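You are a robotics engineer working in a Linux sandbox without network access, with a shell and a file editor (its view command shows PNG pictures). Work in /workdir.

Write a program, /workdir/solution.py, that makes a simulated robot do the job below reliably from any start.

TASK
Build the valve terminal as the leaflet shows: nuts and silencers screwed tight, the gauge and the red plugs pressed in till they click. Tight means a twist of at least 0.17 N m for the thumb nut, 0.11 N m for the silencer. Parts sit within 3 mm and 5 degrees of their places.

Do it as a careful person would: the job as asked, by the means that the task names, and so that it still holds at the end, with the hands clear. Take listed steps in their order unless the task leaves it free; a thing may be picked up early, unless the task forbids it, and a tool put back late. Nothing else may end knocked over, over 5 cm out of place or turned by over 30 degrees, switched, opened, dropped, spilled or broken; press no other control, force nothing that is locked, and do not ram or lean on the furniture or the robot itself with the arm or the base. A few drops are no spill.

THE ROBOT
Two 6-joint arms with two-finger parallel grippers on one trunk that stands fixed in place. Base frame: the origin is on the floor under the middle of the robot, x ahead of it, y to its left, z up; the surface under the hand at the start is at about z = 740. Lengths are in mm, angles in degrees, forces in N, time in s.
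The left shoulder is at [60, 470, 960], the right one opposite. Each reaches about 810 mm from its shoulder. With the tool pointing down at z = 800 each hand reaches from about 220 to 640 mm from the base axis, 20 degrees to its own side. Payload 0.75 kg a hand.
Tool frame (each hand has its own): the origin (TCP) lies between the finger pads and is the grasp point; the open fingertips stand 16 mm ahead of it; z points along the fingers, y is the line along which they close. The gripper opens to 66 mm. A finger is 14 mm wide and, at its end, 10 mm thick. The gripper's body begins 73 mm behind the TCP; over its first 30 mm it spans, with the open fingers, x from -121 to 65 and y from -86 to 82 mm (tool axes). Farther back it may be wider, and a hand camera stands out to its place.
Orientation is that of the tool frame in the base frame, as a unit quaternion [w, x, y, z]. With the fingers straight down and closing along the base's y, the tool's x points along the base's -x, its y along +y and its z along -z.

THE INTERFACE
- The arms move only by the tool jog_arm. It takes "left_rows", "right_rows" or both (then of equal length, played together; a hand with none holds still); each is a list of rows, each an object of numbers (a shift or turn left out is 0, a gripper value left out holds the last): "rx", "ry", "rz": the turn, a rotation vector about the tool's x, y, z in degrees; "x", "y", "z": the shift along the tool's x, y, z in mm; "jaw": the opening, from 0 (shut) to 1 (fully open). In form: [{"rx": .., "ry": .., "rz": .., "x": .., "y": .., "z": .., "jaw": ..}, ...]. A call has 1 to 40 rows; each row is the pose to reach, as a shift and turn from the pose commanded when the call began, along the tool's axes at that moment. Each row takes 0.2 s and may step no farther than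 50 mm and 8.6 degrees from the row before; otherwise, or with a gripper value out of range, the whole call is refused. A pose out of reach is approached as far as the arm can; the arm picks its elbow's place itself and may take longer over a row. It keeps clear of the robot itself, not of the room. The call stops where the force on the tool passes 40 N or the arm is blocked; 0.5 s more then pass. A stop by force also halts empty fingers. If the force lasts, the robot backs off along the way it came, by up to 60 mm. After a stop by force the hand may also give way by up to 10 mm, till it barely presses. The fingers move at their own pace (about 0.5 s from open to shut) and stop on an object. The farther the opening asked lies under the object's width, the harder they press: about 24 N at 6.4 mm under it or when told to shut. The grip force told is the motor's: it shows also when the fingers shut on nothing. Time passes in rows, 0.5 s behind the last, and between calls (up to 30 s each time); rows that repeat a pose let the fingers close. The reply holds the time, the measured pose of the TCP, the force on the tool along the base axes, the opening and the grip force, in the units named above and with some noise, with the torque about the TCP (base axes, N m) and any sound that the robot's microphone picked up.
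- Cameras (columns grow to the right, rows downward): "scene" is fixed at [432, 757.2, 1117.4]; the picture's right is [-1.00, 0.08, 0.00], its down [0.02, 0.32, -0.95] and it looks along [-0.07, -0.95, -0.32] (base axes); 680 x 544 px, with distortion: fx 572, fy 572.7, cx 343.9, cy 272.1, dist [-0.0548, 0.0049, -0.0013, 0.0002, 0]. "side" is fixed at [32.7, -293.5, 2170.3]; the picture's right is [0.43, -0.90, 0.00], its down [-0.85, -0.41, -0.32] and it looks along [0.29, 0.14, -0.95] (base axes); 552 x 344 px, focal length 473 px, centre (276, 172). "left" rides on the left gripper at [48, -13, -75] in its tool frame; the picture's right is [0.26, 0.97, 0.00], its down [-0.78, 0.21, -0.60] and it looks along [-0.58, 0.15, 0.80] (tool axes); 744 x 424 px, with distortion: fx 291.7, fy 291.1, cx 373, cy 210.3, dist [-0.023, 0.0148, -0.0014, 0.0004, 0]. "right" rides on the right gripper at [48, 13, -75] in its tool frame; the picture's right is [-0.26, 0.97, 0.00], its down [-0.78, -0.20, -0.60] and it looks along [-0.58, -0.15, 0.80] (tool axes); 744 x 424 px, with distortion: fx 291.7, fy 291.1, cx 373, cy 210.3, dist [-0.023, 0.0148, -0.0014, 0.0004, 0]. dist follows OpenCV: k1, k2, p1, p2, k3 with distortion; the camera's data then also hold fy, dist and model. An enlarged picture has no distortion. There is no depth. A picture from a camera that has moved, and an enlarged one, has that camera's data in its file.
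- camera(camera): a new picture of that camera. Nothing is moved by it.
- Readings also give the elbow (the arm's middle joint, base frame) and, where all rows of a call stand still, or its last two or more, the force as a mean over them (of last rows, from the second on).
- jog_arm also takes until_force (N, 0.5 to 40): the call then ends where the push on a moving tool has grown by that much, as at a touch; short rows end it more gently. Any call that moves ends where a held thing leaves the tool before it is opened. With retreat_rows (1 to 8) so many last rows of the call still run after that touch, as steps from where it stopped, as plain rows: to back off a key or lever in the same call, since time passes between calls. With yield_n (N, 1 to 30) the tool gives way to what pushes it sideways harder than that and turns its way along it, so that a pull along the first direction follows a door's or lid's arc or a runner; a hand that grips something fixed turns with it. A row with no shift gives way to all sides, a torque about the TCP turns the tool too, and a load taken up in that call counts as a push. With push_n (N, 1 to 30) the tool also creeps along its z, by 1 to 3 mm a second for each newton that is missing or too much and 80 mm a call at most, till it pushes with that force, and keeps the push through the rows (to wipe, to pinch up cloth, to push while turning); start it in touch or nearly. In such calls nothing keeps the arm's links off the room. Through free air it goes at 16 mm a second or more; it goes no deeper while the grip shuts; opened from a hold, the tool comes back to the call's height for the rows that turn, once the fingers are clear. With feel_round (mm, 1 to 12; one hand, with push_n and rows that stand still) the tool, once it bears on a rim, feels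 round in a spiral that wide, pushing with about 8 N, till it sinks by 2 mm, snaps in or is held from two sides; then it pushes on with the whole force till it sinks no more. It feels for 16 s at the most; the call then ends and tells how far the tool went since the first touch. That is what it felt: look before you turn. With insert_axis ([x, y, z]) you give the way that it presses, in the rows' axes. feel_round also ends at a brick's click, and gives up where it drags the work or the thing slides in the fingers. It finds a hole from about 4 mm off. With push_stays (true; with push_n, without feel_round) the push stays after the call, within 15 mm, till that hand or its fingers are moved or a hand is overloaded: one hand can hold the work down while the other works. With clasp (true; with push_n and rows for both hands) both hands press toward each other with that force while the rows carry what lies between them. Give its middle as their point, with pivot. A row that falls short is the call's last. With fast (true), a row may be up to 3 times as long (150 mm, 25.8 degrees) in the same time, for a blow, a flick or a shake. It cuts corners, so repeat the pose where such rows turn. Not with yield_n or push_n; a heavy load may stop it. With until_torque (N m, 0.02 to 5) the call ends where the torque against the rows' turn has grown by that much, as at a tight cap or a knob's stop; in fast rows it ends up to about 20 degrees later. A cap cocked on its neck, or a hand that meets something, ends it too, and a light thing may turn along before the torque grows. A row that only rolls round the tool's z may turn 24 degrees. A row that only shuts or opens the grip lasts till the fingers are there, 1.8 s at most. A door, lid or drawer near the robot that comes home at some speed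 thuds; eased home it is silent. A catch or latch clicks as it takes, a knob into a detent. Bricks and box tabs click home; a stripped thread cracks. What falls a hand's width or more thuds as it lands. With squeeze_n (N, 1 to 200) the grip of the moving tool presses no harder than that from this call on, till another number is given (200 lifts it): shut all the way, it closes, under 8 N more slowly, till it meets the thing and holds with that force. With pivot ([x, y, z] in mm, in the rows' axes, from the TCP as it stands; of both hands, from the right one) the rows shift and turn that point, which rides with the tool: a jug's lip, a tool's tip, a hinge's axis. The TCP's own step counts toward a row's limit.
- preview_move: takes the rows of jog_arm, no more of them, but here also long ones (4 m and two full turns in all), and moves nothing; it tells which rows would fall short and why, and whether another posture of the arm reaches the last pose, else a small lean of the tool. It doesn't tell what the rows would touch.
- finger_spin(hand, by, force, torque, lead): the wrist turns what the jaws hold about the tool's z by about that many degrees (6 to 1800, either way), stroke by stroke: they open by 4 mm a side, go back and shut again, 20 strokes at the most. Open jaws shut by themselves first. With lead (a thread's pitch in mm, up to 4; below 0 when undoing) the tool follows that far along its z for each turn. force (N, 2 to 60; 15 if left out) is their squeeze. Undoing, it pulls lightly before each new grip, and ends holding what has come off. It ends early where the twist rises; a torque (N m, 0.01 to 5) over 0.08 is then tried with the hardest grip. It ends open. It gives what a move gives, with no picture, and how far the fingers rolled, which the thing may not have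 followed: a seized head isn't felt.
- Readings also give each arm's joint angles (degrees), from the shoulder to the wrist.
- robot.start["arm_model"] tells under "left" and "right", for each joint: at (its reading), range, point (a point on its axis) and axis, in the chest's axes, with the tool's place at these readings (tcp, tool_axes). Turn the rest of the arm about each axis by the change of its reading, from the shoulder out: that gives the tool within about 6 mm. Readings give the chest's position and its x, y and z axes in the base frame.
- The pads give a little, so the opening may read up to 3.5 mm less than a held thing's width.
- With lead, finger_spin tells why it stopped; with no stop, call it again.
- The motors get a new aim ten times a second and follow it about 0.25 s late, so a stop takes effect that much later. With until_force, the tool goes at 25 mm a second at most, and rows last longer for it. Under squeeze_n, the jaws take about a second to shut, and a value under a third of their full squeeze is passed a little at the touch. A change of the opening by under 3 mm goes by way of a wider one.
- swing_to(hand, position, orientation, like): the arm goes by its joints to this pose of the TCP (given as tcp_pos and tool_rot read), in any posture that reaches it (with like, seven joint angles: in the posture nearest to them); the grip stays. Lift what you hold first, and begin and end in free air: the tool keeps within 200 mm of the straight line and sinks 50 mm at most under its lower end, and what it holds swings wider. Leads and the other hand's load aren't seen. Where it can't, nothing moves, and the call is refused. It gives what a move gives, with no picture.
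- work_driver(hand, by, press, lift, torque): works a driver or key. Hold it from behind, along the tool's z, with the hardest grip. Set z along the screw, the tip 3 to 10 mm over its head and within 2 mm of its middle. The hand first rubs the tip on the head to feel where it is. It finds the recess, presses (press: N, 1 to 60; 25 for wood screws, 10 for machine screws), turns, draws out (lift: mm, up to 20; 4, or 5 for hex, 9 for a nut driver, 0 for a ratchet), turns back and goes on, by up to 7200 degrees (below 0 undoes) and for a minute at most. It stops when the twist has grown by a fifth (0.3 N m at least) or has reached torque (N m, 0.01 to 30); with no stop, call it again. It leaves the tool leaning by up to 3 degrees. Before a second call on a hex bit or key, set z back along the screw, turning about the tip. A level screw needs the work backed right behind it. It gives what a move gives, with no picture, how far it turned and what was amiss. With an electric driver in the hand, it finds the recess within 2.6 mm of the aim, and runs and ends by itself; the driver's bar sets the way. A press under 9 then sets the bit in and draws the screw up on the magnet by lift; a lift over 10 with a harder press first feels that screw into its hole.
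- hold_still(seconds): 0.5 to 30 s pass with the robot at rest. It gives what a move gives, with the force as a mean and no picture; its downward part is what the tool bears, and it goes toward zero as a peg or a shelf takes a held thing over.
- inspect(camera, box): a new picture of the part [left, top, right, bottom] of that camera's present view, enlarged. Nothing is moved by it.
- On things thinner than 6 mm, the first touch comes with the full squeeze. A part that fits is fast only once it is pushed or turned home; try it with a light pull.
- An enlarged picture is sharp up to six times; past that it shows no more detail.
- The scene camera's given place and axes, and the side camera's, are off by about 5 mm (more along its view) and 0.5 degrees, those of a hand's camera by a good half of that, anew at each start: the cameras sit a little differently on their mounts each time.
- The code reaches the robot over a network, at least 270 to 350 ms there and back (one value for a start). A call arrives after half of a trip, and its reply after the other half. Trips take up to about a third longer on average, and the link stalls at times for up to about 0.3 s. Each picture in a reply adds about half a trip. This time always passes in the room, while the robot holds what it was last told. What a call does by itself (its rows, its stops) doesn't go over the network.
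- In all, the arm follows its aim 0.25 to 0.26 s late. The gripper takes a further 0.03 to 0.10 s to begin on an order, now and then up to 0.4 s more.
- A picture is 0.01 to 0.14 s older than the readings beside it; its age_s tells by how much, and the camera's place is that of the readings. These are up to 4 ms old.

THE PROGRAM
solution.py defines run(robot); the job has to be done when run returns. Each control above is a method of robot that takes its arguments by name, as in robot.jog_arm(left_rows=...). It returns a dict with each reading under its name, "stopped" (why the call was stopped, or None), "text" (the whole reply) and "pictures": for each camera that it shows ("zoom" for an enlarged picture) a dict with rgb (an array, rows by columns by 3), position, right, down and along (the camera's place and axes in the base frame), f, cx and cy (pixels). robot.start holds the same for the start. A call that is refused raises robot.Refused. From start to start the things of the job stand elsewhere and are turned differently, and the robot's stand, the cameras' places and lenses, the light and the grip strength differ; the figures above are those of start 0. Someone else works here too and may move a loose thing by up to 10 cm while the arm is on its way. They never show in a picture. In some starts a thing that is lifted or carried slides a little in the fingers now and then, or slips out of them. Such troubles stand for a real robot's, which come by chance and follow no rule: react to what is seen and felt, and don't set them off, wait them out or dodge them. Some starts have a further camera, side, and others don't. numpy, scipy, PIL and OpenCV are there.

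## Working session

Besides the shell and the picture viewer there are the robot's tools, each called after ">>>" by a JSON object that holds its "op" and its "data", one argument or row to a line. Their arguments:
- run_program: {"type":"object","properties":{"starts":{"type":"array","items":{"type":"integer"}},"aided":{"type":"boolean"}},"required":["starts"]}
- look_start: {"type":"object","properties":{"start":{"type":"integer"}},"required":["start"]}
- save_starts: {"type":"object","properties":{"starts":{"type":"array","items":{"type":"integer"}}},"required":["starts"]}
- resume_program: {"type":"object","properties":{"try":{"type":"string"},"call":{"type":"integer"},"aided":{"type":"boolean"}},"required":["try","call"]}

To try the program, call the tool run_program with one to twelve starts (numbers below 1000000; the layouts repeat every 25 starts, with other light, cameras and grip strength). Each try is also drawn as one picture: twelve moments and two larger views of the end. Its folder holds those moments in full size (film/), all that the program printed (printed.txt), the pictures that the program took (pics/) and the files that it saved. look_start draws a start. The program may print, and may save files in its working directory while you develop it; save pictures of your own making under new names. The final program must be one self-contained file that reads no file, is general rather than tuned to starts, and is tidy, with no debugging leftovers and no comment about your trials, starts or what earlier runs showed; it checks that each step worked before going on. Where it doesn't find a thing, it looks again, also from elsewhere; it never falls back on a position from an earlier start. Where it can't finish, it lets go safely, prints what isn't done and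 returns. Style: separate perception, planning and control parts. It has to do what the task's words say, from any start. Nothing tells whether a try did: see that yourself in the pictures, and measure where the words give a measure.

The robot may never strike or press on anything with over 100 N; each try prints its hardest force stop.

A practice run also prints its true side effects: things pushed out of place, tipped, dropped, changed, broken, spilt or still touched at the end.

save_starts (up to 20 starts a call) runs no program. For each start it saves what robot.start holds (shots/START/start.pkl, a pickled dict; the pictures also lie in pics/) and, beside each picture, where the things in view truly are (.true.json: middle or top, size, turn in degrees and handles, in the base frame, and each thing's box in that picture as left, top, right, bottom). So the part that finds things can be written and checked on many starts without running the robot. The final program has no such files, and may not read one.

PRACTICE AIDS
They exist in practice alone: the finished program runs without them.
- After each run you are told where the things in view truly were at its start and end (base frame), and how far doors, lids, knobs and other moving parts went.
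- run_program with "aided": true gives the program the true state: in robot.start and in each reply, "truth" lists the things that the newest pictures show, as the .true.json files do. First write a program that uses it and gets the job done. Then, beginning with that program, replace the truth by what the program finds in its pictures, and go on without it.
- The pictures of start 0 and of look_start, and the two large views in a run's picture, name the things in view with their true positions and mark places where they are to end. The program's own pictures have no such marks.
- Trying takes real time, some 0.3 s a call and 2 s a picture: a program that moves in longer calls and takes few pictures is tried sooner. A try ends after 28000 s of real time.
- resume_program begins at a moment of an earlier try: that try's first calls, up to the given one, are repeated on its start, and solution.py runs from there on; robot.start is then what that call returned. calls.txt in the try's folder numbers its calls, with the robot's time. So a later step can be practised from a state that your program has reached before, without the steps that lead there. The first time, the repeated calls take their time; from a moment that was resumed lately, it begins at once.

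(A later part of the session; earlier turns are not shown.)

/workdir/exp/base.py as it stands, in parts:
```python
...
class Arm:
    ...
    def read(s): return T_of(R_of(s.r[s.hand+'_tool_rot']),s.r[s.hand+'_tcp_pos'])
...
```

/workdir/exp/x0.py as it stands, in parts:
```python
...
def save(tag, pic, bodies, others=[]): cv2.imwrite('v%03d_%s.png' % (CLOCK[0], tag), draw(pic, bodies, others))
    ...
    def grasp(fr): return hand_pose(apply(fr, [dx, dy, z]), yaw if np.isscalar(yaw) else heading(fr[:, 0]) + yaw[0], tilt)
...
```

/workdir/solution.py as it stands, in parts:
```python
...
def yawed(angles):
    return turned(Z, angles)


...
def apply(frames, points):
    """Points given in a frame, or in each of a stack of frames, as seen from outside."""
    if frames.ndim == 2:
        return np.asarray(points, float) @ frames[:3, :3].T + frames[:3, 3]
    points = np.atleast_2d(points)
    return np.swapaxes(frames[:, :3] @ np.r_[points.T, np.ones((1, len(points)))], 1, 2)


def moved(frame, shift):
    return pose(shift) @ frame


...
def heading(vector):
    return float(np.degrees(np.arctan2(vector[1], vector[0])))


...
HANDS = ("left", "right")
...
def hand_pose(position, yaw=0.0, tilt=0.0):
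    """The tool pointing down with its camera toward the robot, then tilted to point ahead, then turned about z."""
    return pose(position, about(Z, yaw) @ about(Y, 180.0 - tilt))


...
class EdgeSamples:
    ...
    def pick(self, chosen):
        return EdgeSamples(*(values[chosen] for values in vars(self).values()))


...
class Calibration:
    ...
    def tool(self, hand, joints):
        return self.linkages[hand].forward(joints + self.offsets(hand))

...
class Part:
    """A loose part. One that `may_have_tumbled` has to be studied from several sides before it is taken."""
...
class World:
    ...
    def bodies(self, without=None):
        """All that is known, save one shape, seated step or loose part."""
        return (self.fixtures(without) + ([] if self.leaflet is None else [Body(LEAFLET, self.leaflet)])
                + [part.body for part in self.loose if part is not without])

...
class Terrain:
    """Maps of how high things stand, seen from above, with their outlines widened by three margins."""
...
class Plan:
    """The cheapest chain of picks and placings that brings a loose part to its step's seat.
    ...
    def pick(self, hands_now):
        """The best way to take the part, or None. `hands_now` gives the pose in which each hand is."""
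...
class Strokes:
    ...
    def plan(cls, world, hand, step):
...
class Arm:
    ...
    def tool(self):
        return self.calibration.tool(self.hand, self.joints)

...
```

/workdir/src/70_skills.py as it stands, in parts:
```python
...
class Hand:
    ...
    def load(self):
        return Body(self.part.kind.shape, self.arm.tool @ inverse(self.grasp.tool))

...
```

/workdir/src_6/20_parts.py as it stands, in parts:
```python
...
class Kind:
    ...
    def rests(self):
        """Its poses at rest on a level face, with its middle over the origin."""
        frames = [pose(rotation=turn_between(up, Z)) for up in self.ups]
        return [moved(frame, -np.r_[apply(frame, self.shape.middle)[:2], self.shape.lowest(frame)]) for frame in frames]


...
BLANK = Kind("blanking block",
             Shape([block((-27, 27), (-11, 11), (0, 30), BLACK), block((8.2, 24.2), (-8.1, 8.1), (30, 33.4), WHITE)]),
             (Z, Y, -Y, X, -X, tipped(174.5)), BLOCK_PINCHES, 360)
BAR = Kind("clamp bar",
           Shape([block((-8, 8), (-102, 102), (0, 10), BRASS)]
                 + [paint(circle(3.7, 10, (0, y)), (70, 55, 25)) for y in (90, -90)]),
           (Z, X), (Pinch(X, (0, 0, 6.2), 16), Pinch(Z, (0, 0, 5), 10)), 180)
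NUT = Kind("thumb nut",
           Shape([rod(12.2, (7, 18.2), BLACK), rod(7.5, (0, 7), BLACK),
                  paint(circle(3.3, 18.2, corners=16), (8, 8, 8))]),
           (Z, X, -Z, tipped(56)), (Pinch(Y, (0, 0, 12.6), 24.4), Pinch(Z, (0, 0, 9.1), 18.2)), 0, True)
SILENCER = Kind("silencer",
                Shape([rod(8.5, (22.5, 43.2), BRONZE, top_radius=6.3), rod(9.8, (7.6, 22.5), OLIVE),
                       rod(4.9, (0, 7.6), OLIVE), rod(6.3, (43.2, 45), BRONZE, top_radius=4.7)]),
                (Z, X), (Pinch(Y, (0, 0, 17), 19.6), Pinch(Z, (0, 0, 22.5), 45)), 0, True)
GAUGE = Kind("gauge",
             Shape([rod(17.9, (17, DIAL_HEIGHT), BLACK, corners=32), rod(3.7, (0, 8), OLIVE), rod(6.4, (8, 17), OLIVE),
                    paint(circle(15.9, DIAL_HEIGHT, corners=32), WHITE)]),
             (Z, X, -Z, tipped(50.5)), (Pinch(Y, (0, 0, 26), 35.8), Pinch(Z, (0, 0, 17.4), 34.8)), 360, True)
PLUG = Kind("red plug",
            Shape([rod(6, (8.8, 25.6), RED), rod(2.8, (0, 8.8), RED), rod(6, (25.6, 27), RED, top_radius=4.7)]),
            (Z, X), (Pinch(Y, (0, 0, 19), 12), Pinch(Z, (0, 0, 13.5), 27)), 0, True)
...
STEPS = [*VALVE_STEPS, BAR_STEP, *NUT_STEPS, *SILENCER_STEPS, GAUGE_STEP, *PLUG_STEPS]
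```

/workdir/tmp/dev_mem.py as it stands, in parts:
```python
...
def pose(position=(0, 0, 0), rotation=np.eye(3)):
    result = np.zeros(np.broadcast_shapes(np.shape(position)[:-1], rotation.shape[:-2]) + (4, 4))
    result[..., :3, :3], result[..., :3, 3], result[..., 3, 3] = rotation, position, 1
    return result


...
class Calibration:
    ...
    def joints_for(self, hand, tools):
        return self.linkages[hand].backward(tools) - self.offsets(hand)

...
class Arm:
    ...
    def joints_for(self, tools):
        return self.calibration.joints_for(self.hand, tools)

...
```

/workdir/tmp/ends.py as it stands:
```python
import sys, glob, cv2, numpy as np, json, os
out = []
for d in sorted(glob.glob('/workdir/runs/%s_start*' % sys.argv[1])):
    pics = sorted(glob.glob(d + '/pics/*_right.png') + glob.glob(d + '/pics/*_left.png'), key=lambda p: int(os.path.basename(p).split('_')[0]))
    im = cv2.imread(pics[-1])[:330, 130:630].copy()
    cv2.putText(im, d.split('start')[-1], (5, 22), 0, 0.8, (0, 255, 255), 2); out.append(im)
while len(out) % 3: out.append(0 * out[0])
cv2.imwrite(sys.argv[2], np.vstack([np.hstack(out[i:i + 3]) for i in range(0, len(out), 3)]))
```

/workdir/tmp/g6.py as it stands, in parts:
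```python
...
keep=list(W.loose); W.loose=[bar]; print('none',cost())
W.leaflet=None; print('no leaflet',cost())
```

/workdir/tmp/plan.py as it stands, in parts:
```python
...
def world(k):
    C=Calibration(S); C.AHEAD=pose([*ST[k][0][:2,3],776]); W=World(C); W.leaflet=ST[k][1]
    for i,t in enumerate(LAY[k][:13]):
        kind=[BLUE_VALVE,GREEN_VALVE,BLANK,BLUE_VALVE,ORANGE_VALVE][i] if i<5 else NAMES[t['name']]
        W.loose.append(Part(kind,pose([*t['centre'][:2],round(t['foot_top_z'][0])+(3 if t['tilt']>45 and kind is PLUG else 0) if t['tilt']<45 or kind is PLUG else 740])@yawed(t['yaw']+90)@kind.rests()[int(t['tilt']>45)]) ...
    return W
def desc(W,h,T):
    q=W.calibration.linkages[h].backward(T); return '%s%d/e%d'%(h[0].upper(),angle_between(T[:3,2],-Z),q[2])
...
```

```bash
cd /workdir && sed -n 1,215p src/70_skills.py; cat src/25_robot.py | sed -n 1,45p; tail -32 runs/037_start404/calls.txt | cut -c1-150
```

```text
# ======================================================================================
# Control: what one hand does with its camera's help
# ======================================================================================

class Hand:
    """`part` is what the hand carries, by `grasp`; meanwhile it is not among the world's loose parts."""

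    PARKING = {"left": hand_pose((330, 420, 1030)), "right": hand_pose((330, -480, 1030))}
    SEAT_VIEWS = ((200, 45, 22), (200, 10, 15), (210, 80, 10))
    STUDY_VIEWS = ((90, 22), (30, 25), (-30, 22), (30, -10), (-40, -10), (100, -10), (30, 5), (150, 15), (-80, 10))
    OFFSETS = ((0, 0), (0, 0), (0.9, 0), (-0.9, 0), (0, 0.9), (0, -0.9))
    BAR_OFFSETS = ((0, 0), (0, 0), (0, 2), (0, -2), (0, 4), (0, -4), (0.9, 1), (-0.9, -1), (-0.9, 3), (0.9, -3))
    PUSHES = (12.0, 20.0)
    FIRST_STROKE = 150.0
    LEAST_REACH = 170.0

    def __init__(self, robot, name, world):
        self.name, self.world = name, world
        self.arm = Arm(robot, name, world.calibration)
        self.eye = Eye(robot, self.arm, world)
        self.part, self.grasp = None, None

    @property
    def load(self):
        return Body(self.part.kind.shape, self.arm.tool @ inverse(self.grasp.tool))

    @property
    def tip(self):
        """The held part's foot in the tool's frame."""
        return inverse(self.grasp.tool)[:3, 3]

    @property
    def lever(self):
        return 0.0 if self.part.kind.is_round else self.part.kind.shape.radius * 0.7

    def _outline(self, opening):
        points = [finger_points(opening), HOUSING_POINTS]
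        if self.part is not None:
            points.append(apply(inverse(self.grasp.tool), skin(self.part.kind.shape.solids, 10)))
        return np.concatenate(points)

    def _can_reach(self, tool):
        joints = self.arm.joints_for(tool)
        return np.isfinite(strain(joints, tool)) and self.arm.linkage.reach(joints) > self.LEAST_REACH

    def move_to(self, tool, opening=None, stay_clear=False):
        """Goes to the pose over all that is known, or to a clear pose straight above it."""
        arm, offsets = self.arm, self.world.calibration.offsets(self.name)
        terrain = Terrain(self.world.bodies())
        points = self._outline(max(arm.opening, opening or 0))
        if stay_clear:
            tool = raised(tool, max(terrain.lift(apply(tool, points)), 0))
        arm.travel(route(terrain, arm.linkage, arm.joints + offsets, arm.joints_for(tool) + offsets, points),
                   tool, opening)

    def rise(self):
        self.move_to(raised(self.arm.tool, 30), stay_clear=True)

    def park(self):
        if np.linalg.norm(self.arm.miss(self.PARKING[self.name])[:3]) > 60:
            self.move_to(self.PARKING[self.name])

    def look_at(self, part, pick):
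        """Where the part lies (or None) and whether that is convincing, as seen on the way to that pick."""
        self.move_to(pick.tool @ pose((0, 0, -60)), FULL_OPENING, stay_clear=True)
        return self.eye.loose_part(part)

    def study(self, part):
        """Where and how the part lies, as seen from several sides."""
        world, shots = self.world, []
        tools = [view_pose(world.calibration, self.name, part.middle, 145 + part.kind.shape.radius, *view)
                 for view in self.STUDY_VIEWS]
        for tool in [tool for tool in tools if self._can_reach(tool)][:4]:
            self.move_to(tool, FULL_OPENING, stay_clear=True)
            shots.append(self.eye.shoot(part.body, margin=25))
        frame = studied_pose(shots, part, world.bodies(without=part)) if shots else None
        note_truth("study", part.kind, frame, self.eye)
        if frame is None:
            world.loose.remove(part)
            world.mirages.append(part)
            raise Trouble(f"the {part.kind.name} is not where it was")
        part.may_have_tumbled = False
        return frame

    def reach(self, tool, opening):
        """Brings the open fingers to that pose from above."""
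        above = 6 - Terrain(self.world.bodies()).gap(apply(tool, self._outline(opening)), Terrain.WIDE)
        self.move_to(raised(tool, above), opening)
        self.lower(tool, above)

    def lower(self, tool, above):
        """Lowers the open fingers to the pose from so far above it, and once more if they come to rest amiss."""
        arm = self.arm
        for _ in range(3):
            arm.arrive(raised(tool, above))
            if arm.descend(tool, give=6) > 4:
                raise Trouble(f"the {self.name} fingers met something on their way down")
            arm.relax()
            note("lowered", arm.miss(tool))
            if abs(arm.height_over(tool)) < 2.5 and arm.aside_of(tool) < 3:
                return

    def pick_up(self, part, pick):
        """Shuts the fingers on the part, lifts it and sees how it is held."""
        arm, tool = self.arm, pick.tool
        self.world.failed_picks.append(tool)
        part.may_have_tumbled = True
        self.reach(tool, pick.opening)
        miss = inverse(tool) @ arm.tool
        arm.grip(0)
        note("gripped", arm.opening, pick.grasp.width, pose_twist(miss))
        if not -4.5 < arm.opening - pick.grasp.width < (9 if pick.is_askew else 2.5):
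            arm.grip(pick.opening)
            raise Trouble(f"the fingers did not shut on the {part.kind.name} as they should")
        self.world.failed_picks.pop()
        self.world.loose.remove(part)
        self.part, self.grasp = part, Grasp(pick.grasp.tool @ pose(miss[:3, 3] * [1, 0, 1]), pick.grasp.width)
        self.rise()
        self.eye.shoot_load(self.load)
        self._confirm_grasp()

    def _renew_grasp(self):
        """Takes the grasp from the last pictures; returns whether they show the part in the fingers."""
        frame = self.eye.held_part(self.part.kind, self.load.frame) if self.arm.opening > self.grasp.width - 5 else None
        if frame is not None:
            note("held", pose_twist(inverse(self.grasp.tool) @ inverse(frame) @ self.arm.tool))
            self.grasp = Grasp(inverse(frame) @ self.arm.tool, self.grasp.width)
        return frame is not None

    def _confirm_grasp(self):
        if not self._renew_grasp():
            raise Trouble(f"the {self.part.kind.name} does not show in the fingers")

    def let_go(self, room, relax=True):
        """Takes the load off what the fingers hold, opens them by that much and rises clear."""
        if relax:
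            self.arm.relax()
        self.arm.grip(self.arm.opening + 1 + room)
        self.rise()

    def set_down(self, frame):
        """Lowers the held part onto a free spot till it touches; from higher up when it can't be seen well."""
        self.move_to(frame @ self.grasp.tool, stay_clear=True)
        self.eye.shoot_load(self.load)
        doubt = 5 if self._renew_grasp() else 15
        tool = frame @ self.grasp.tool
        self.move_to(raised(tool, 2 * doubt + 4))
        self.arm.arrive(raised(tool, 2 * doubt), self.tip)
        self.arm.descend(tool, self.tip, self.lever, to=-doubt, give=1.5)
        note("set down", self.arm.height_over(tool, self.tip))
        self.part.frame, self.part.may_have_tumbled = self.load.frame, doubt > 5
        self.world.loose.append(self.part)
        self.part = None
        self.let_go(Plan.PICK_ROOM)

    def get_free(self):
        """Puts aside what the hand carries, and leaves it open and clear of all."""
        if self.part is not None and self.arm.opening > 4:
            self.rise()
            plan = Plan(self.world, self.part, None)
            frame, _ = plan.place(self.name, self.grasp)
            self.set_down(plan.anywhere(self.name, self.grasp) if frame is None else frame)
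        self.part = None
        if self.arm.is_squeezing:
            self.let_go(Plan.SEAT_ROOM)

    def install(self, step, seat):
        """Brings the held part into that pose in the station, or onto its thread there, and lets go."""
        enter = {"set": self._set, "press": self._press, "screw": self._start_thread}[step.fixing]
        can_turn = step.thread is not None and self.grasp.is_upright
        if can_turn:
            strokes = Strokes.plan(self.world, self.name, step)
            roll = self.arm.roll_for(self.world.station @ seat @ self.grasp.tool)
            seat = seat @ yawed(roll - max(min(roll, strokes.last - self.FIRST_STROKE), strokes.first))
        for offset in self.BAR_OFFSETS if step is BAR_STEP else self.OFFSETS:
            if enter(step, self._line_up(step, moved(seat, (*offset, 0)))):
                break
        else:
            raise Trouble(f"the {step.kind.name} does not go in")
        axis, self.part = self.load.frame, None
        self.world.seated[step] = step.start_height
        if can_turn:
            angle = min(strokes.last - self.arm.roll, self.FIRST_STROKE)
            self.arm.lean()
            self.arm.swivel(pose(axis[:3, 3]), -angle)
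            self.world.seated[step] -= step.thread.pitch * angle / 360
            note("first stroke", angle, strokes.first, strokes.last, self.arm.twist)
        self.let_go(Plan.SEAT_ROOM, relax=step.fixing != "press")
        if step.fixing == "press" and self.arm.has_clicked:
            self.world.fast.add(step)

    def _line_up(self, step, seat):
        """Brings the part close over the way into its seat; returns the hand's pose at which it would be home."""
        arm = self.arm
        self.move_to(raised(self.world.station @ seat @ self.grasp.tool, step.entry), stay_clear=True)
        station = self.eye.station_past(self.load)
        self._confirm_grasp()
        tool = station @ seat @ self.grasp.tool
        arm.arrive(raised(tool, arm.height_over(tool, self.tip) - 4), self.tip)
        arm.descend(tool, self.tip, self.lever, to=step.entry + 7)
        return self.eye.station_past(self.load) @ seat @ self.grasp.tool

    def _set(self, step, tool):
        """Lowers the part onto its pins or studs and lets them guide it home; returns whether it went all the way."""
        arm = self.arm
        height = arm.descend(tool, self.tip, self.lever, to=step.entry - 4, give=3)
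        note("set", height, arm.miss(tool, self.tip))
        if height > step.entry - 2.5:
            return False
        tool = moved(tool, -arm.miss(tool, self.tip)[:3] * [1, 1, 0])
        for give in (4, 12):
            height = arm.descend(tool, self.tip, self.lever, to=-2, give=give)
            note("set on", height, arm.miss(tool, self.tip))


# ======================================================================================
# The robot: the shape of a hand in the tool's frame, and the kinematics of an arm
# ======================================================================================

HANDS = ("left", "right")
FULL_OPENING = 66.0
FINGERTIP = 16.6
UPPER_ARM = (59.55, 300.0)
FOREARM = 300.0
WRIST_TO_TCP = 199.6

DECK = Shape([block((0, 170), (-700, 700), (TABLE_TOP, 835), BLACK)])
HOUSING = [block((-35, 35), (-84, 82), (-105, -73), BLACK), block((35, 65), (-28, 28), (-102, -72), BLACK),
           block((-121, -35), (-30, 30), (-145, -86), BLACK)]
WRIST = block((-42, 42), (-42, 42), (-240, -105), BLACK)
FINGER_ENDS = [block((-7, 7), y, (-6, FINGERTIP - 0.1), BLACK) for y in ((-10, -0.1), (0.1, 10))]


def finger_solids(opening):
    """Both fingers, from their tips back to the housing."""
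    sections = [(FINGERTIP, 5.2, 5.2, 0.4, 2.3), (-24, 17.4, 14.5, 3.5, 19), (-34, 25, 19, 5, 25), (-70, 31, 28, 7, 28)]
    solids = []
    for side in (np.eye(4), yawed(180)):
        rings = [apply(side, np.c_[[-wide, wide, narrow, -narrow], opening / 2 + np.repeat([inner, outer], 2), [z] * 4])
                 for z, wide, narrow, inner, outer in sections]
        solids += [Solid(back, front, BLACK) for front, back in itertools.pairwise(rings)]
    return solids


def hand_pose(position, yaw=0.0, tilt=0.0):
    """The tool pointing down with its camera toward the robot, then tilted to point ahead, then turned about z."""
    return pose(position, about(Z, yaw) @ about(Y, 180.0 - tilt))


class Linkage:
    """The nominal arm. Joints: waist, shoulder, elbow, forearm roll, wrist pitch, wrist roll."""

    def __init__(self, hand, start):
        model = start["arm_model"][hand]
        self.shoulder = np.array(model["point"][1]) + np.round(start["chest position"])
        self.sense = np.array([1, 1, 1, 1, 1, 1]) if hand == "right" else np.array([-1, 1, 1, -1, 1, -1])

    def _places(self, joints):
728 1780.1 s jog_arm
729 1780.4 s camera
730 1782.7 s jog_arm
731 1783.0 s camera
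732 1785.9 s jog_arm
733 1786.2 s camera
734 1792.1 s jog_arm
735 1798.7 s jog_arm
736 1799.0 s camera
737 1803.2 s jog_arm
738 1803.5 s camera
739 1808.0 s jog_arm
740 1808.3 s camera
741 1811.8 s jog_arm
742 1812.1 s camera
743 1816.1 s jog_arm
744 1816.4 s camera
745 1821.6 s jog_arm
746 1821.8 s camera
747 1844.0 s jog_arm
748 1844.3 s camera
749 1844.8 s inspect
750 1848.8 s jog_arm
751 1849.0 s camera
752 1849.5 s inspect
753 1853.3 s jog_arm
754 1853.5 s camera
755 1854.0 s inspect
756 1858.0 s jog_arm
757 1858.3 s camera
758 1858.8 s inspect
759 1880.8 s jog_arm
```

```bash
cd /workdir && cat tmp/ng.py; sed -n 1,40p tmp/plan.py; grep -n -A16 "def leaflet_shape" src/20_parts.py; grep -n -B1 -A4 "blanking block" src/20_parts.py; grep -n "MAT_X\|MAT_Y" src/20_parts.py; ls shots | tr '\n' ' '; python3 - <<'E'
import json,glob
for k in (24,4,49,29):
    for f in glob.glob(f'/workdir/shots/{k}/**/*.true.json',recursive=True):
        d=json.load(open(f)); d=d if isinstance(d,list) else d.get('things',d)
        for t in d:
            if 'leaflet' in str(t): print(k,f,t)
E
```

```text
# Monte Carlo of graspability: ng.py KINDINDEX N SEED
import sys
argv=sys.argv; __name__='x'
exec(open('tmp/plan.py').read())
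def setting(k, kind):
    W=world(k); W.loose=[]
    step=[st for st in STEPS if st.kind is kind][-1]
    for st in STEPS[:STEPS.index(step)]: W.seated[st]=0.0
    return W,step
def sample(W,kind,rng,T):
    while True:
        at=np.array([rng.uniform(280,660),rng.uniform(-420,260)])
        rests=kind.rests(); rest=rests[rng.choice(len(rests),p=np.r_[0.25,0.55,np.full(len(rests)-2,0.2/max(1,len(rests)-2))]/(0.8+0.2*(len(rests)>2)))]
        f=pose((*at,740))@yawed(rng.uniform(0,360))@rest
        pts=apply(f,skin(kind.shape.solids,4)); h=T.height(pts,Terrain.TIGHT)
        if np.ptp(h)>1 or h.max()>760: continue
        if min(np.linalg.norm(at-l.shoulder[:2]) for l in W.calibration.linkages.values())>690: continue
        return raised(f,h.max()-740)
if argv[0].endswith('ng.py'):
    kind=KINDS[int(argv[1])]; rng=np.random.default_rng(int(argv[3])); now={h:hand_pose((400,0,900)) for h in HANDS}
    out=[]
    for k in (20,12,4):
        W,step=setting(k,kind); T=Terrain(W.bodies()); plans={}
        for i in range(int(argv[2])//3):
            f=sample(W,kind,rng,T); key=round(f[2,2],1)
            p=Part(kind,f); W.loose=[p]
            if key not in plans: plans[key]=Plan(W,p,step)
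            P=plans[key]; P.part=p; pk=P.pick(now)
            out.append((k,f,None if pk is None else pk.cost))
            if pk is None: print(kind.name,W.station[:2,3],'rel',(p.middle-W.station[:3,3]).round(),'tilt %.0f'%angle_between(f[:3,2],Z),'head %.0f'%heading(f[:,2] if kind.is_round else f[:,0]),flush=True)
    print(kind.name,'NOGRASP',sum(o[2] is None for o in out),'of',len(out))
    pickle.dump(out,open('tmp/ng_%s.pkl'%argv[1],'wb'))
import glob,sys
exec(''.join(open(f).read() for f in sorted(glob.glob('src/[1-5]*.py')))+open('exp/dev.py').read()+open('exp/data.py').read())
NAMES={'clamp bar':BAR,'thumb nut':NUT,'silencer':SILENCER,'blanking plug':PLUG,'pressure gauge':GAUGE}
LAY=pickle.load(open('tmp/lay.pkl','rb')); S=pickle.load(open('shots/0/start.pkl','rb'))
ST=pickle.load(open('tmp/stations.pkl','rb'))
def world(k):
    C=Calibration(S); C.AHEAD=pose([*ST[k][0][:2,3],776]); W=World(C); W.leaflet=ST[k][1]
    for i,t in enumerate(LAY[k][:13]):
        kind=[BLUE_VALVE,GREEN_VALVE,BLANK,BLUE_VALVE,ORANGE_VALVE][i] if i<5 else NAMES[t['name']]
        W.loose.append(Part(kind,pose([*t['centre'][:2],round(t['foot_top_z'][0])+(3 if t['tilt']>45 and kind is PLUG else 0) if t['tilt']<45 or kind is PLUG else 740])@yawed(t['yaw']+90)@kind.rests()[int(t['tilt']>45)]))
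    return W
def desc(W,h,T):
    q=W.calibration.linkages[h].backward(T); return '%s%d/e%d'%(h[0].upper(),angle_between(T[:3,2],-Z),q[2])
if __name__=='__main__':
  print(len(FINGER_POINTS),len(HOUSING_POINTS))
  for k in map(int,sys.argv[1:]):
    W=world(k); out=[]; t0=time.time(); now={h:hand_pose((0,0,0)) for h in HANDS}
    for step in STEPS:
        parts=[p for p in W.loose if p.kind is step.kind]; part=parts[0]; s=''
        for n in range(5):
            P=Plan(W,part,step); pk=P.pick(now)
            if pk is None: s+=' NONE'; break
            sk=pose_twist(inverse(part.frame)@pk.tool@inverse(pk.grasp.tool)); rk=np.linalg.norm(sk[:2]); sk=sk[5]
            if n==0: s+='%.0f'%pk.cost
            s+=' '+desc(W,pk.hand,pk.tool)+('~%d'%round(sk) if abs(sk)>1 else '')+('r' if rk>3 else '')
            fr,seat=P.place(pk.hand,pk.grasp); s+='>'+desc(W,pk.hand,fr@pk.grasp.tool)[1:]
            if seat: break
            part.frame=fr
        if step.thread:
            h=min(HANDS,key=lambda h:np.linalg.norm(W.calibration.linkages[h].shoulder-(W.station@step.seat)[:3,3])); W.loose.remove(part); st=Strokes.plan(W,h,step); W.loose.append(part)
            if st.last-st.first<320: out.append('win%s %d..%d'%(step.where.split()[2],st.first,st.last))
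        W.loose.remove(part); W.seated[step]=0
        if not s.split(' ')[0].isdigit() or int(s.split(' ')[0])>7 or step is NUT_STEPS[0]: out.append(step.kind.name.split()[0][:3]+' '+s)
    print(k,'%.0fs'%(time.time()-t0),' | '.join(out),flush=True)
42:def leaflet_shape():
43-    """A board that leans back along x, cut into level strips."""
44-    rims = [rectangle((x - 96, x - 92), (-210, 210), x * 265 / 188) for x in np.linspace(0, 188, 20)]
45-    return Shape([Solid(low, high, WHITE) for low, high in zip(rims, rims[1:])])
46-
47-
48-def valve_shape(colour):
49-    return Shape([block((3.8, 27), (-10.7, 10.7), (30, 45.3), colour), block((-27, 27), (-11, 11), (0, 30), GREY),
50-                  block((-27.6, -27), (-10, 10), (3, 25.7), BLACK), paint(circle(2, 45.3, (20.7, 0), 12), YELLOW)])
51-
52-
53-MANIFOLD = manifold_shape()
54-BENCH = Shape([block(MAT_X, MAT_Y, (-MANIFOLD_HEIGHT - 20, -MANIFOLD_HEIGHT), MAT),
55-               block((-32, 142), (-407, -289), (-MANIFOLD_HEIGHT, -20), GREY),
56-               block((-34, -18), (-219, -204.5), (-23, -7), OLIVE)])
57-LEAFLET = leaflet_shape()
58-
101-ORANGE_VALVE = valve_kind("orange valve", ORANGE)
102:BLANK = Kind("blanking block",
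103-             Shape([block((-27, 27), (-11, 11), (0, 30), BLACK), block((8.2, 24.2), (-8.1, 8.1), (30, 33.4), WHITE)]),
104-             (Z, Y, -Y, X, -X, tipped(174.5)), BLOCK_PINCHES, 360)
105-BAR = Kind("clamp bar",
106-           Shape([block((-8, 8), (-102, 102), (0, 10), BRASS)]
19:MAT_X, MAT_Y = (-130.0, 550.0), (-800.0, 360.0)
54:BENCH = Shape([block(MAT_X, MAT_Y, (-MANIFOLD_HEIGHT - 20, -MANIFOLD_HEIGHT), MAT),
0 1 10 11 12 13 14 15 16 17 18 19 2 20 21 22 23 24 25 26 27 3 4 5 6 7 8 9 
```

```bash
cd /workdir && for d in runs/02[0-46]_* runs/03[2456]_start*[24] runs/037_start39[29]; do echo "$d $(stat -c %z $d/solution.py | cut -c6-19) $(stat -c %w $d | cut -c6-19) $(stat -c %z $d/calls.txt | cut -c6-19) $(wc -l < $d/calls.txt)"; done; grep -n "BLOCK_PINCHES =" -A2 src/20_parts.py
cat > tmp/ng4.py <<'E'
import sys
argv=sys.argv; __name__='x'
exec(open('tmp/plan.py').read())
k=int(argv[1]); now={h:hand_pose((400,0,900)) for h in HANDS}
W=world(k); W.loose=[p for p in W.loose if p.kind in (BAR,NUT,SILENCER,PLUG,GAUGE)]
step=[s for s in STEPS if s.kind is BLANK][0]
for s in STEPS[:STEPS.index(step)]: W.seated[s]=0.
at,yaw,rest={24:((726,139),81,0),4:((624,-4),57,1)}[k]
f=yawed(yaw)@BLANK.rests()[rest]; f=moved(f,np.r_[np.array(at)-apply(f,BLANK.shape.middle)[:2],740])
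p=Part(BLANK,f); W.loose.append(p); print(k,'leaflet',W.leaflet[:3,3].round(),heading(W.leaflet[:,0]))
t=time.time(); P=Plan(W,p,step); print('plan',time.time()-t,'finite onward',np.isfinite(P.onward).sum())
def show(tag):
    pk=P.pick(now); print(k,tag,pk and (round(pk.cost,1),pk.is_askew,round(pk.opening),pk.grasp.width,desc(W,pk.hand,pk.tool),pk.tool[:3,2].round(2)),flush=True)
show('as is')
T=P.terrain; L=W.leaflet; W.leaflet=None; P.terrain=Terrain(W.bodies(without=p)); show('no leaflet'); P.terrain=T; W.leaflet=L
P.MOST_SLANT=72; show('slant72'); P.MOST_SLANT=58
old=strain
def strain(joints,tools):
    _, shoulder, elbow, forearm, pitch, roll = np.abs(np.moveaxis(joints, -1, 0))
    possible = (shoulder < 72) & (elbow > 12) & (elbow < 155) & (forearm < 90) & (abs(pitch - 66) < 60) & (roll < 160)
    return np.where(possible,(np.maximum(75 - elbow, 0) / 30) ** 2+np.maximum(shoulder - 64, 0) ** 2 / 10,np.inf)
show('strain'); strain=old
on=P.onward; P.onward=np.zeros_like(on); show('no onward'); P.onward=on
print(S['arm_model']['left']['range'])
E
(timeout 60 ./py tmp/ng4.py 24 & timeout 60 ./py tmp/ng4.py 4; wait)
```

```text
runs/020_start0 12-21 16:38:33 12-21 16:38:33 12-21 16:38:33 311
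runs/021_start0 12-21 16:38:33 12-21 16:38:33 12-21 16:38:33 336
runs/022_start3 12-21 16:38:38 12-21 16:38:38 12-21 16:38:38 607
runs/022_start5 12-21 16:38:38 12-21 16:38:38 12-21 16:38:38 960
runs/022_start7 12-21 16:38:38 12-21 16:38:38 12-21 16:38:38 710
runs/023_start7 12-21 16:38:46 12-21 16:38:46 12-21 16:38:46 487
runs/024_start7 12-21 16:38:46 12-21 16:38:46 12-21 16:38:46 564
runs/026_start0 12-21 17:41:55 12-21 17:41:55 12-21 17:43:23 102
runs/032_start202 12-22 03:04:04 12-22 03:04:04 12-22 03:14:49 181
runs/032_start212 12-22 03:04:22 12-22 03:04:22 12-22 03:16:07 156
runs/035_start342 12-22 05:51:57 12-22 05:51:57 12-22 06:48:21 1900
runs/035_start344 12-22 05:51:33 12-22 05:51:33 12-22 06:56:11 2103
runs/035_start362 12-22 05:51:31 12-22 05:51:31 12-22 06:48:54 1874
runs/036_start374 12-22 07:00:03 12-22 07:00:03 12-22 07:31:42 1060
runs/036_start382 12-22 07:00:02 12-22 07:00:02 12-22 07:31:02 989
runs/036_start384 12-22 07:00:22 12-22 07:00:22 12-22 07:31:17 987
runs/037_start392 12-22 08:05:03 12-22 08:05:03 12-22 08:57:19 1345
runs/037_start399 12-22 08:04:58 12-22 08:04:58 12-22 08:45:06 794
92:BLOCK_PINCHES = (*(Pinch(Y, (x, 0, 22), 22) for x in (0, -15, 15)), Pinch(X, (0, 0, 22), 54), Pinch(Z, (-12, 0, 15), 30))
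93-
94-
24 leaflet [876. -56. 740.] 8.0
plan 1.4667346477508545 finite onward 1104
24 as is None
24 no leaflet None
24 slant72 None
24 strain (np.float64(13.9), False, 66, np.int64(54), 'L52/e40', array([ 0.78, -0.12, -0.61]))
24 no onward None
[[-175.0, 175.0], [-104.0, 70.0], [0.0, 0.0], [2.0, 178.0], [-175.0, 175.0], [-105.0, 126.0], [-175.0, 175.0]]
4 leaflet [ 760. -136.  740.] -10.0
plan 7.346842527389526 finite onward 3816
4 as is (np.float64(14.5), False, 46, np.int64(30), 'R52/e52', array([ 0.43,  0.67, -0.61]))
4 no leaflet (np.float64(14.5), False, 46, np.int64(30), 'R52/e52', array([ 0.43,  0.67, -0.61]))
4 slant72 (np.float64(14.5), False, 46, np.int64(30), 'R52/e52', array([ 0.43,  0.67, -0.61]))
4 strain (np.float64(12.7), False, 46, np.int64(30), 'R52/e52', array([ 0.43,  0.67, -0.61]))
4 no onward (np.float64(3.9), False, 46, np.int64(30), 'R52/e53', array([ 0.43,  0.67, -0.61]))
[[-175.0, 175.0], [-104.0, 70.0], [0.0, 0.0], [2.0, 178.0], [-175.0, 175.0], [-105.0, 126.0], [-175.0, 175.0]]
```

```bash
cd /workdir && cat > tmp/ng5.py <<'E'
import sys
argv=sys.argv
exec(open('tmp/ng4.py').read().split("t=time.time(); P=Plan")[0])
old=strain
def mk(sh,el,pi,fo=90):
    def strain(joints,tools):
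        _, shoulder, elbow, forearm, pitch, roll = np.abs(np.moveaxis(joints, -1, 0))
        possible = (shoulder < sh) & (elbow > el) & (elbow < 155) & (forearm < fo) & (pitch>pi) & (pitch<116) & (roll < 160)
        return np.where(possible,(np.maximum(75 - elbow, 0) / 30) ** 2+np.maximum(shoulder - 64, 0) ** 2 / 10,np.inf)
    return strain
P=Plan(W,p,step)
def show(tag):
    pk=P.pick(now); print(k,tag,pk and (round(float(pk.cost),1),pk.is_askew,round(pk.opening),int(pk.grasp.width),desc(W,pk.hand,pk.tool),W.calibration.joints_for(pk.hand,pk.tool).round(1).tolist()),flush=True)
if k==24:
    for a in ((72,26,16),(69.2,12,16),(69.2,26,6),(69.2,26,16,120),(69.9,26,6)):
        strain=mk(*a); show(a)
else:
    f0=p.frame.copy()
    for rest in (1,2):
        f=yawed(yaw)@BLANK.rests()[rest]; f=moved(f,np.r_[np.array(at)-apply(f,BLANK.shape.middle)[:2],740])
        for turn in (0,180):
            mid=apply(f,BLANK.shape.middle); P.part.frame=pose(mid)@yawed(turn)@moved(f,-mid); strain=old; show((rest,turn))
            if P.pick(now) is None:
                strain=mk(69.2,26,6); show('  pitch')
                strain=old; on=P.onward; P.onward=np.zeros_like(on); show('  no onward'); P.onward=on
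                T=P.terrain; L=W.leaflet; W.leaflet=None; P.terrain=Terrain(W.bodies(without=p)); show('  no leaflet'); P.terrain=T; W.leaflet=L
E
(timeout 40 ./py tmp/ng5.py 24 & timeout 40 ./py tmp/ng5.py 4; wait); python3 - <<'E'
import glob
from PIL import Image
z=sorted(glob.glob('/workdir/runs/037_start404/pics/*zoom.png'))[-4:]+sorted(glob.glob('/workdir/runs/037_start399/pics/*zoom.png'))[-4:]
im=Image.new('RGB',(1280,560))
for i,f in enumerate(z):
    a=Image.open(f).convert('RGB'); a.thumbnail((320,280)); im.paste(a,(320*(i%4),280*(i//4)))
im.save('/workdir/tmp/ng_zooms.png')
E
timeout 30 ./py tmp/ends.py 037 tmp/ends037.png; awk 'NR>1{d=$2-p; if(d>12) print $1,$2,$4,d} {p=$2}' runs/037_start404/calls.txt | head -24 | tr '\n' ';'; echo; awk 'NR>1{d=$2-p; if(d>9) print $1,$2,$4,d} {p=$2}' runs/037_start399/calls.txt | head -20 | tr '\n' ';'
```

```text
24 leaflet [876. -56. 740.] 8.0
24 (72, 26, 16) (13.9, False, 66, 54, 'L52/e40', [31.5, 70.8, 40.4, -45.2, 25.3, 56.4])
24 (69.2, 12, 16) None
24 (69.2, 26, 6) None
24 (69.2, 26, 16, 120) None
24 (69.9, 26, 6) None
4 leaflet [ 760. -136.  740.] -10.0
4 (1, 0) (14.5, False, 46, 30, 'R52/e52', [34.2, 66.4, 52.6, 59.9, 20.8, -72.5])
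4 (1, 180) (11.8, False, 66, 54, 'L45/e42', [41.9, 69.1, 42.0, -15.1, 24.9, 20.1])
43 148.7 jog_arm 31.5;59 186.7 jog_arm 14.4;117 292.3 jog_arm 16;254 527.7 jog_arm 14.1;412 802.8 jog_arm 17.4;424 850.1 jog_arm 33.2;460 942.6 jog_arm 18.4;472 986.0 jog_arm 28.2;491 1048.9 jog_arm 21.3;503 1085.3 jog_arm 21.8;523 1148.9 jog_arm 17.1;535 1183.8 jog_arm 20.2;555 1249.1 jog_arm 19.3;567 1285.2 jog_arm 21.6;587 1349.2 jog_arm 17.8;599 1382.7 jog_arm 18.9;619 1444.0 jog_arm 16.6;631 1480.4 jog_arm 21.6;651 1542.5 jog_arm 16.9;663 1578.0 jog_arm 20.8;683 1643.0 jog_arm 19.1;695 1676.3 jog_arm 18.8;715 1740.2 jog_arm 17.9;727 1775.2 jog_arm 20.6;
43 147.1 jog_arm 31.8;101 250.7 jog_arm 11.7;198 413.0 jog_arm 10.1;248 511.7 jog_arm 12;311 624.0 jog_arm 10.3;443 866.8 jog_arm 33.4;462 939.0 jog_arm 29.5;475 970.1 jog_arm 14;494 1025.7 jog_arm 12.4;507 1059.1 jog_arm 16.4;526 1115.0 jog_arm 13.2;538 1146.3 jog_arm 15.6;557 1201.3 jog_arm 12.2;570 1233.8 jog_arm 15.6;589 1288.8 jog_arm 12.1;602 1319.7 jog_arm 14.4;621 1374.2 jog_arm 11.9;634 1404.4 jog_arm 13.3;653 1457.5 jog_arm 11.3;666 1488.9 jog_arm 14.7;Traceback (most recent call last):
  File "/workdir/tmp/ng5.py", line 20, in <module>
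    f=yawed(yaw)@BLANK.rests()[rest]; f=moved(f,np.r_[np.array(at)-apply(f,BLANK.shape.middle)[:2],740])
                 ~~~~~~~~~~~^^
  File "<string>", line 347, in rests
  File "<string>", line 116, in turn_between
TypeError: 'int' object is not callable
```

View /workdir/tmp/ng_zooms.png

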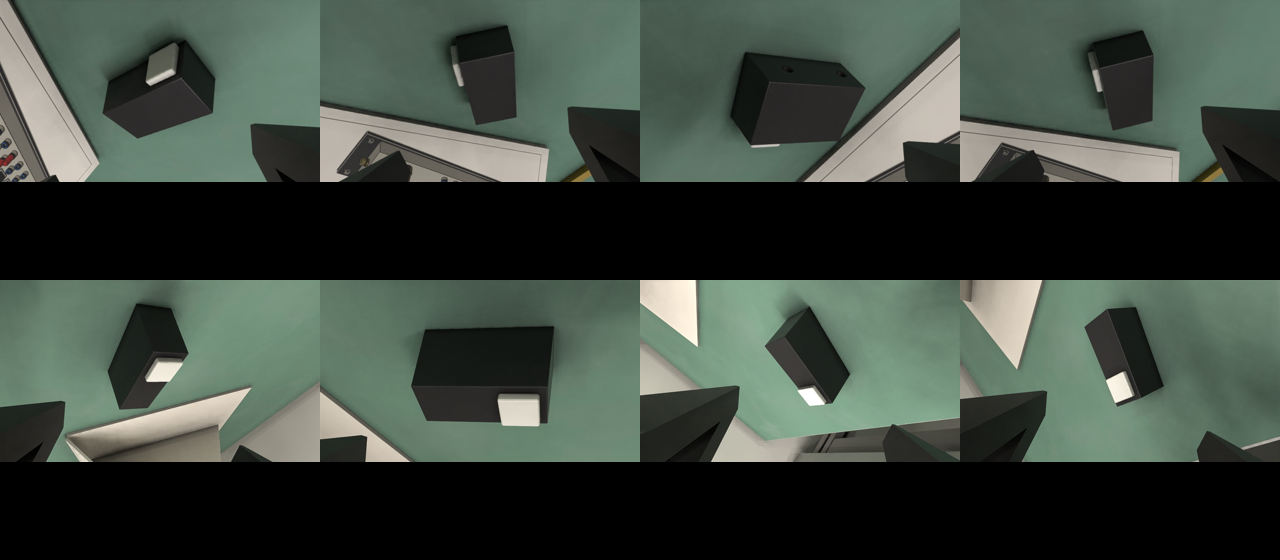

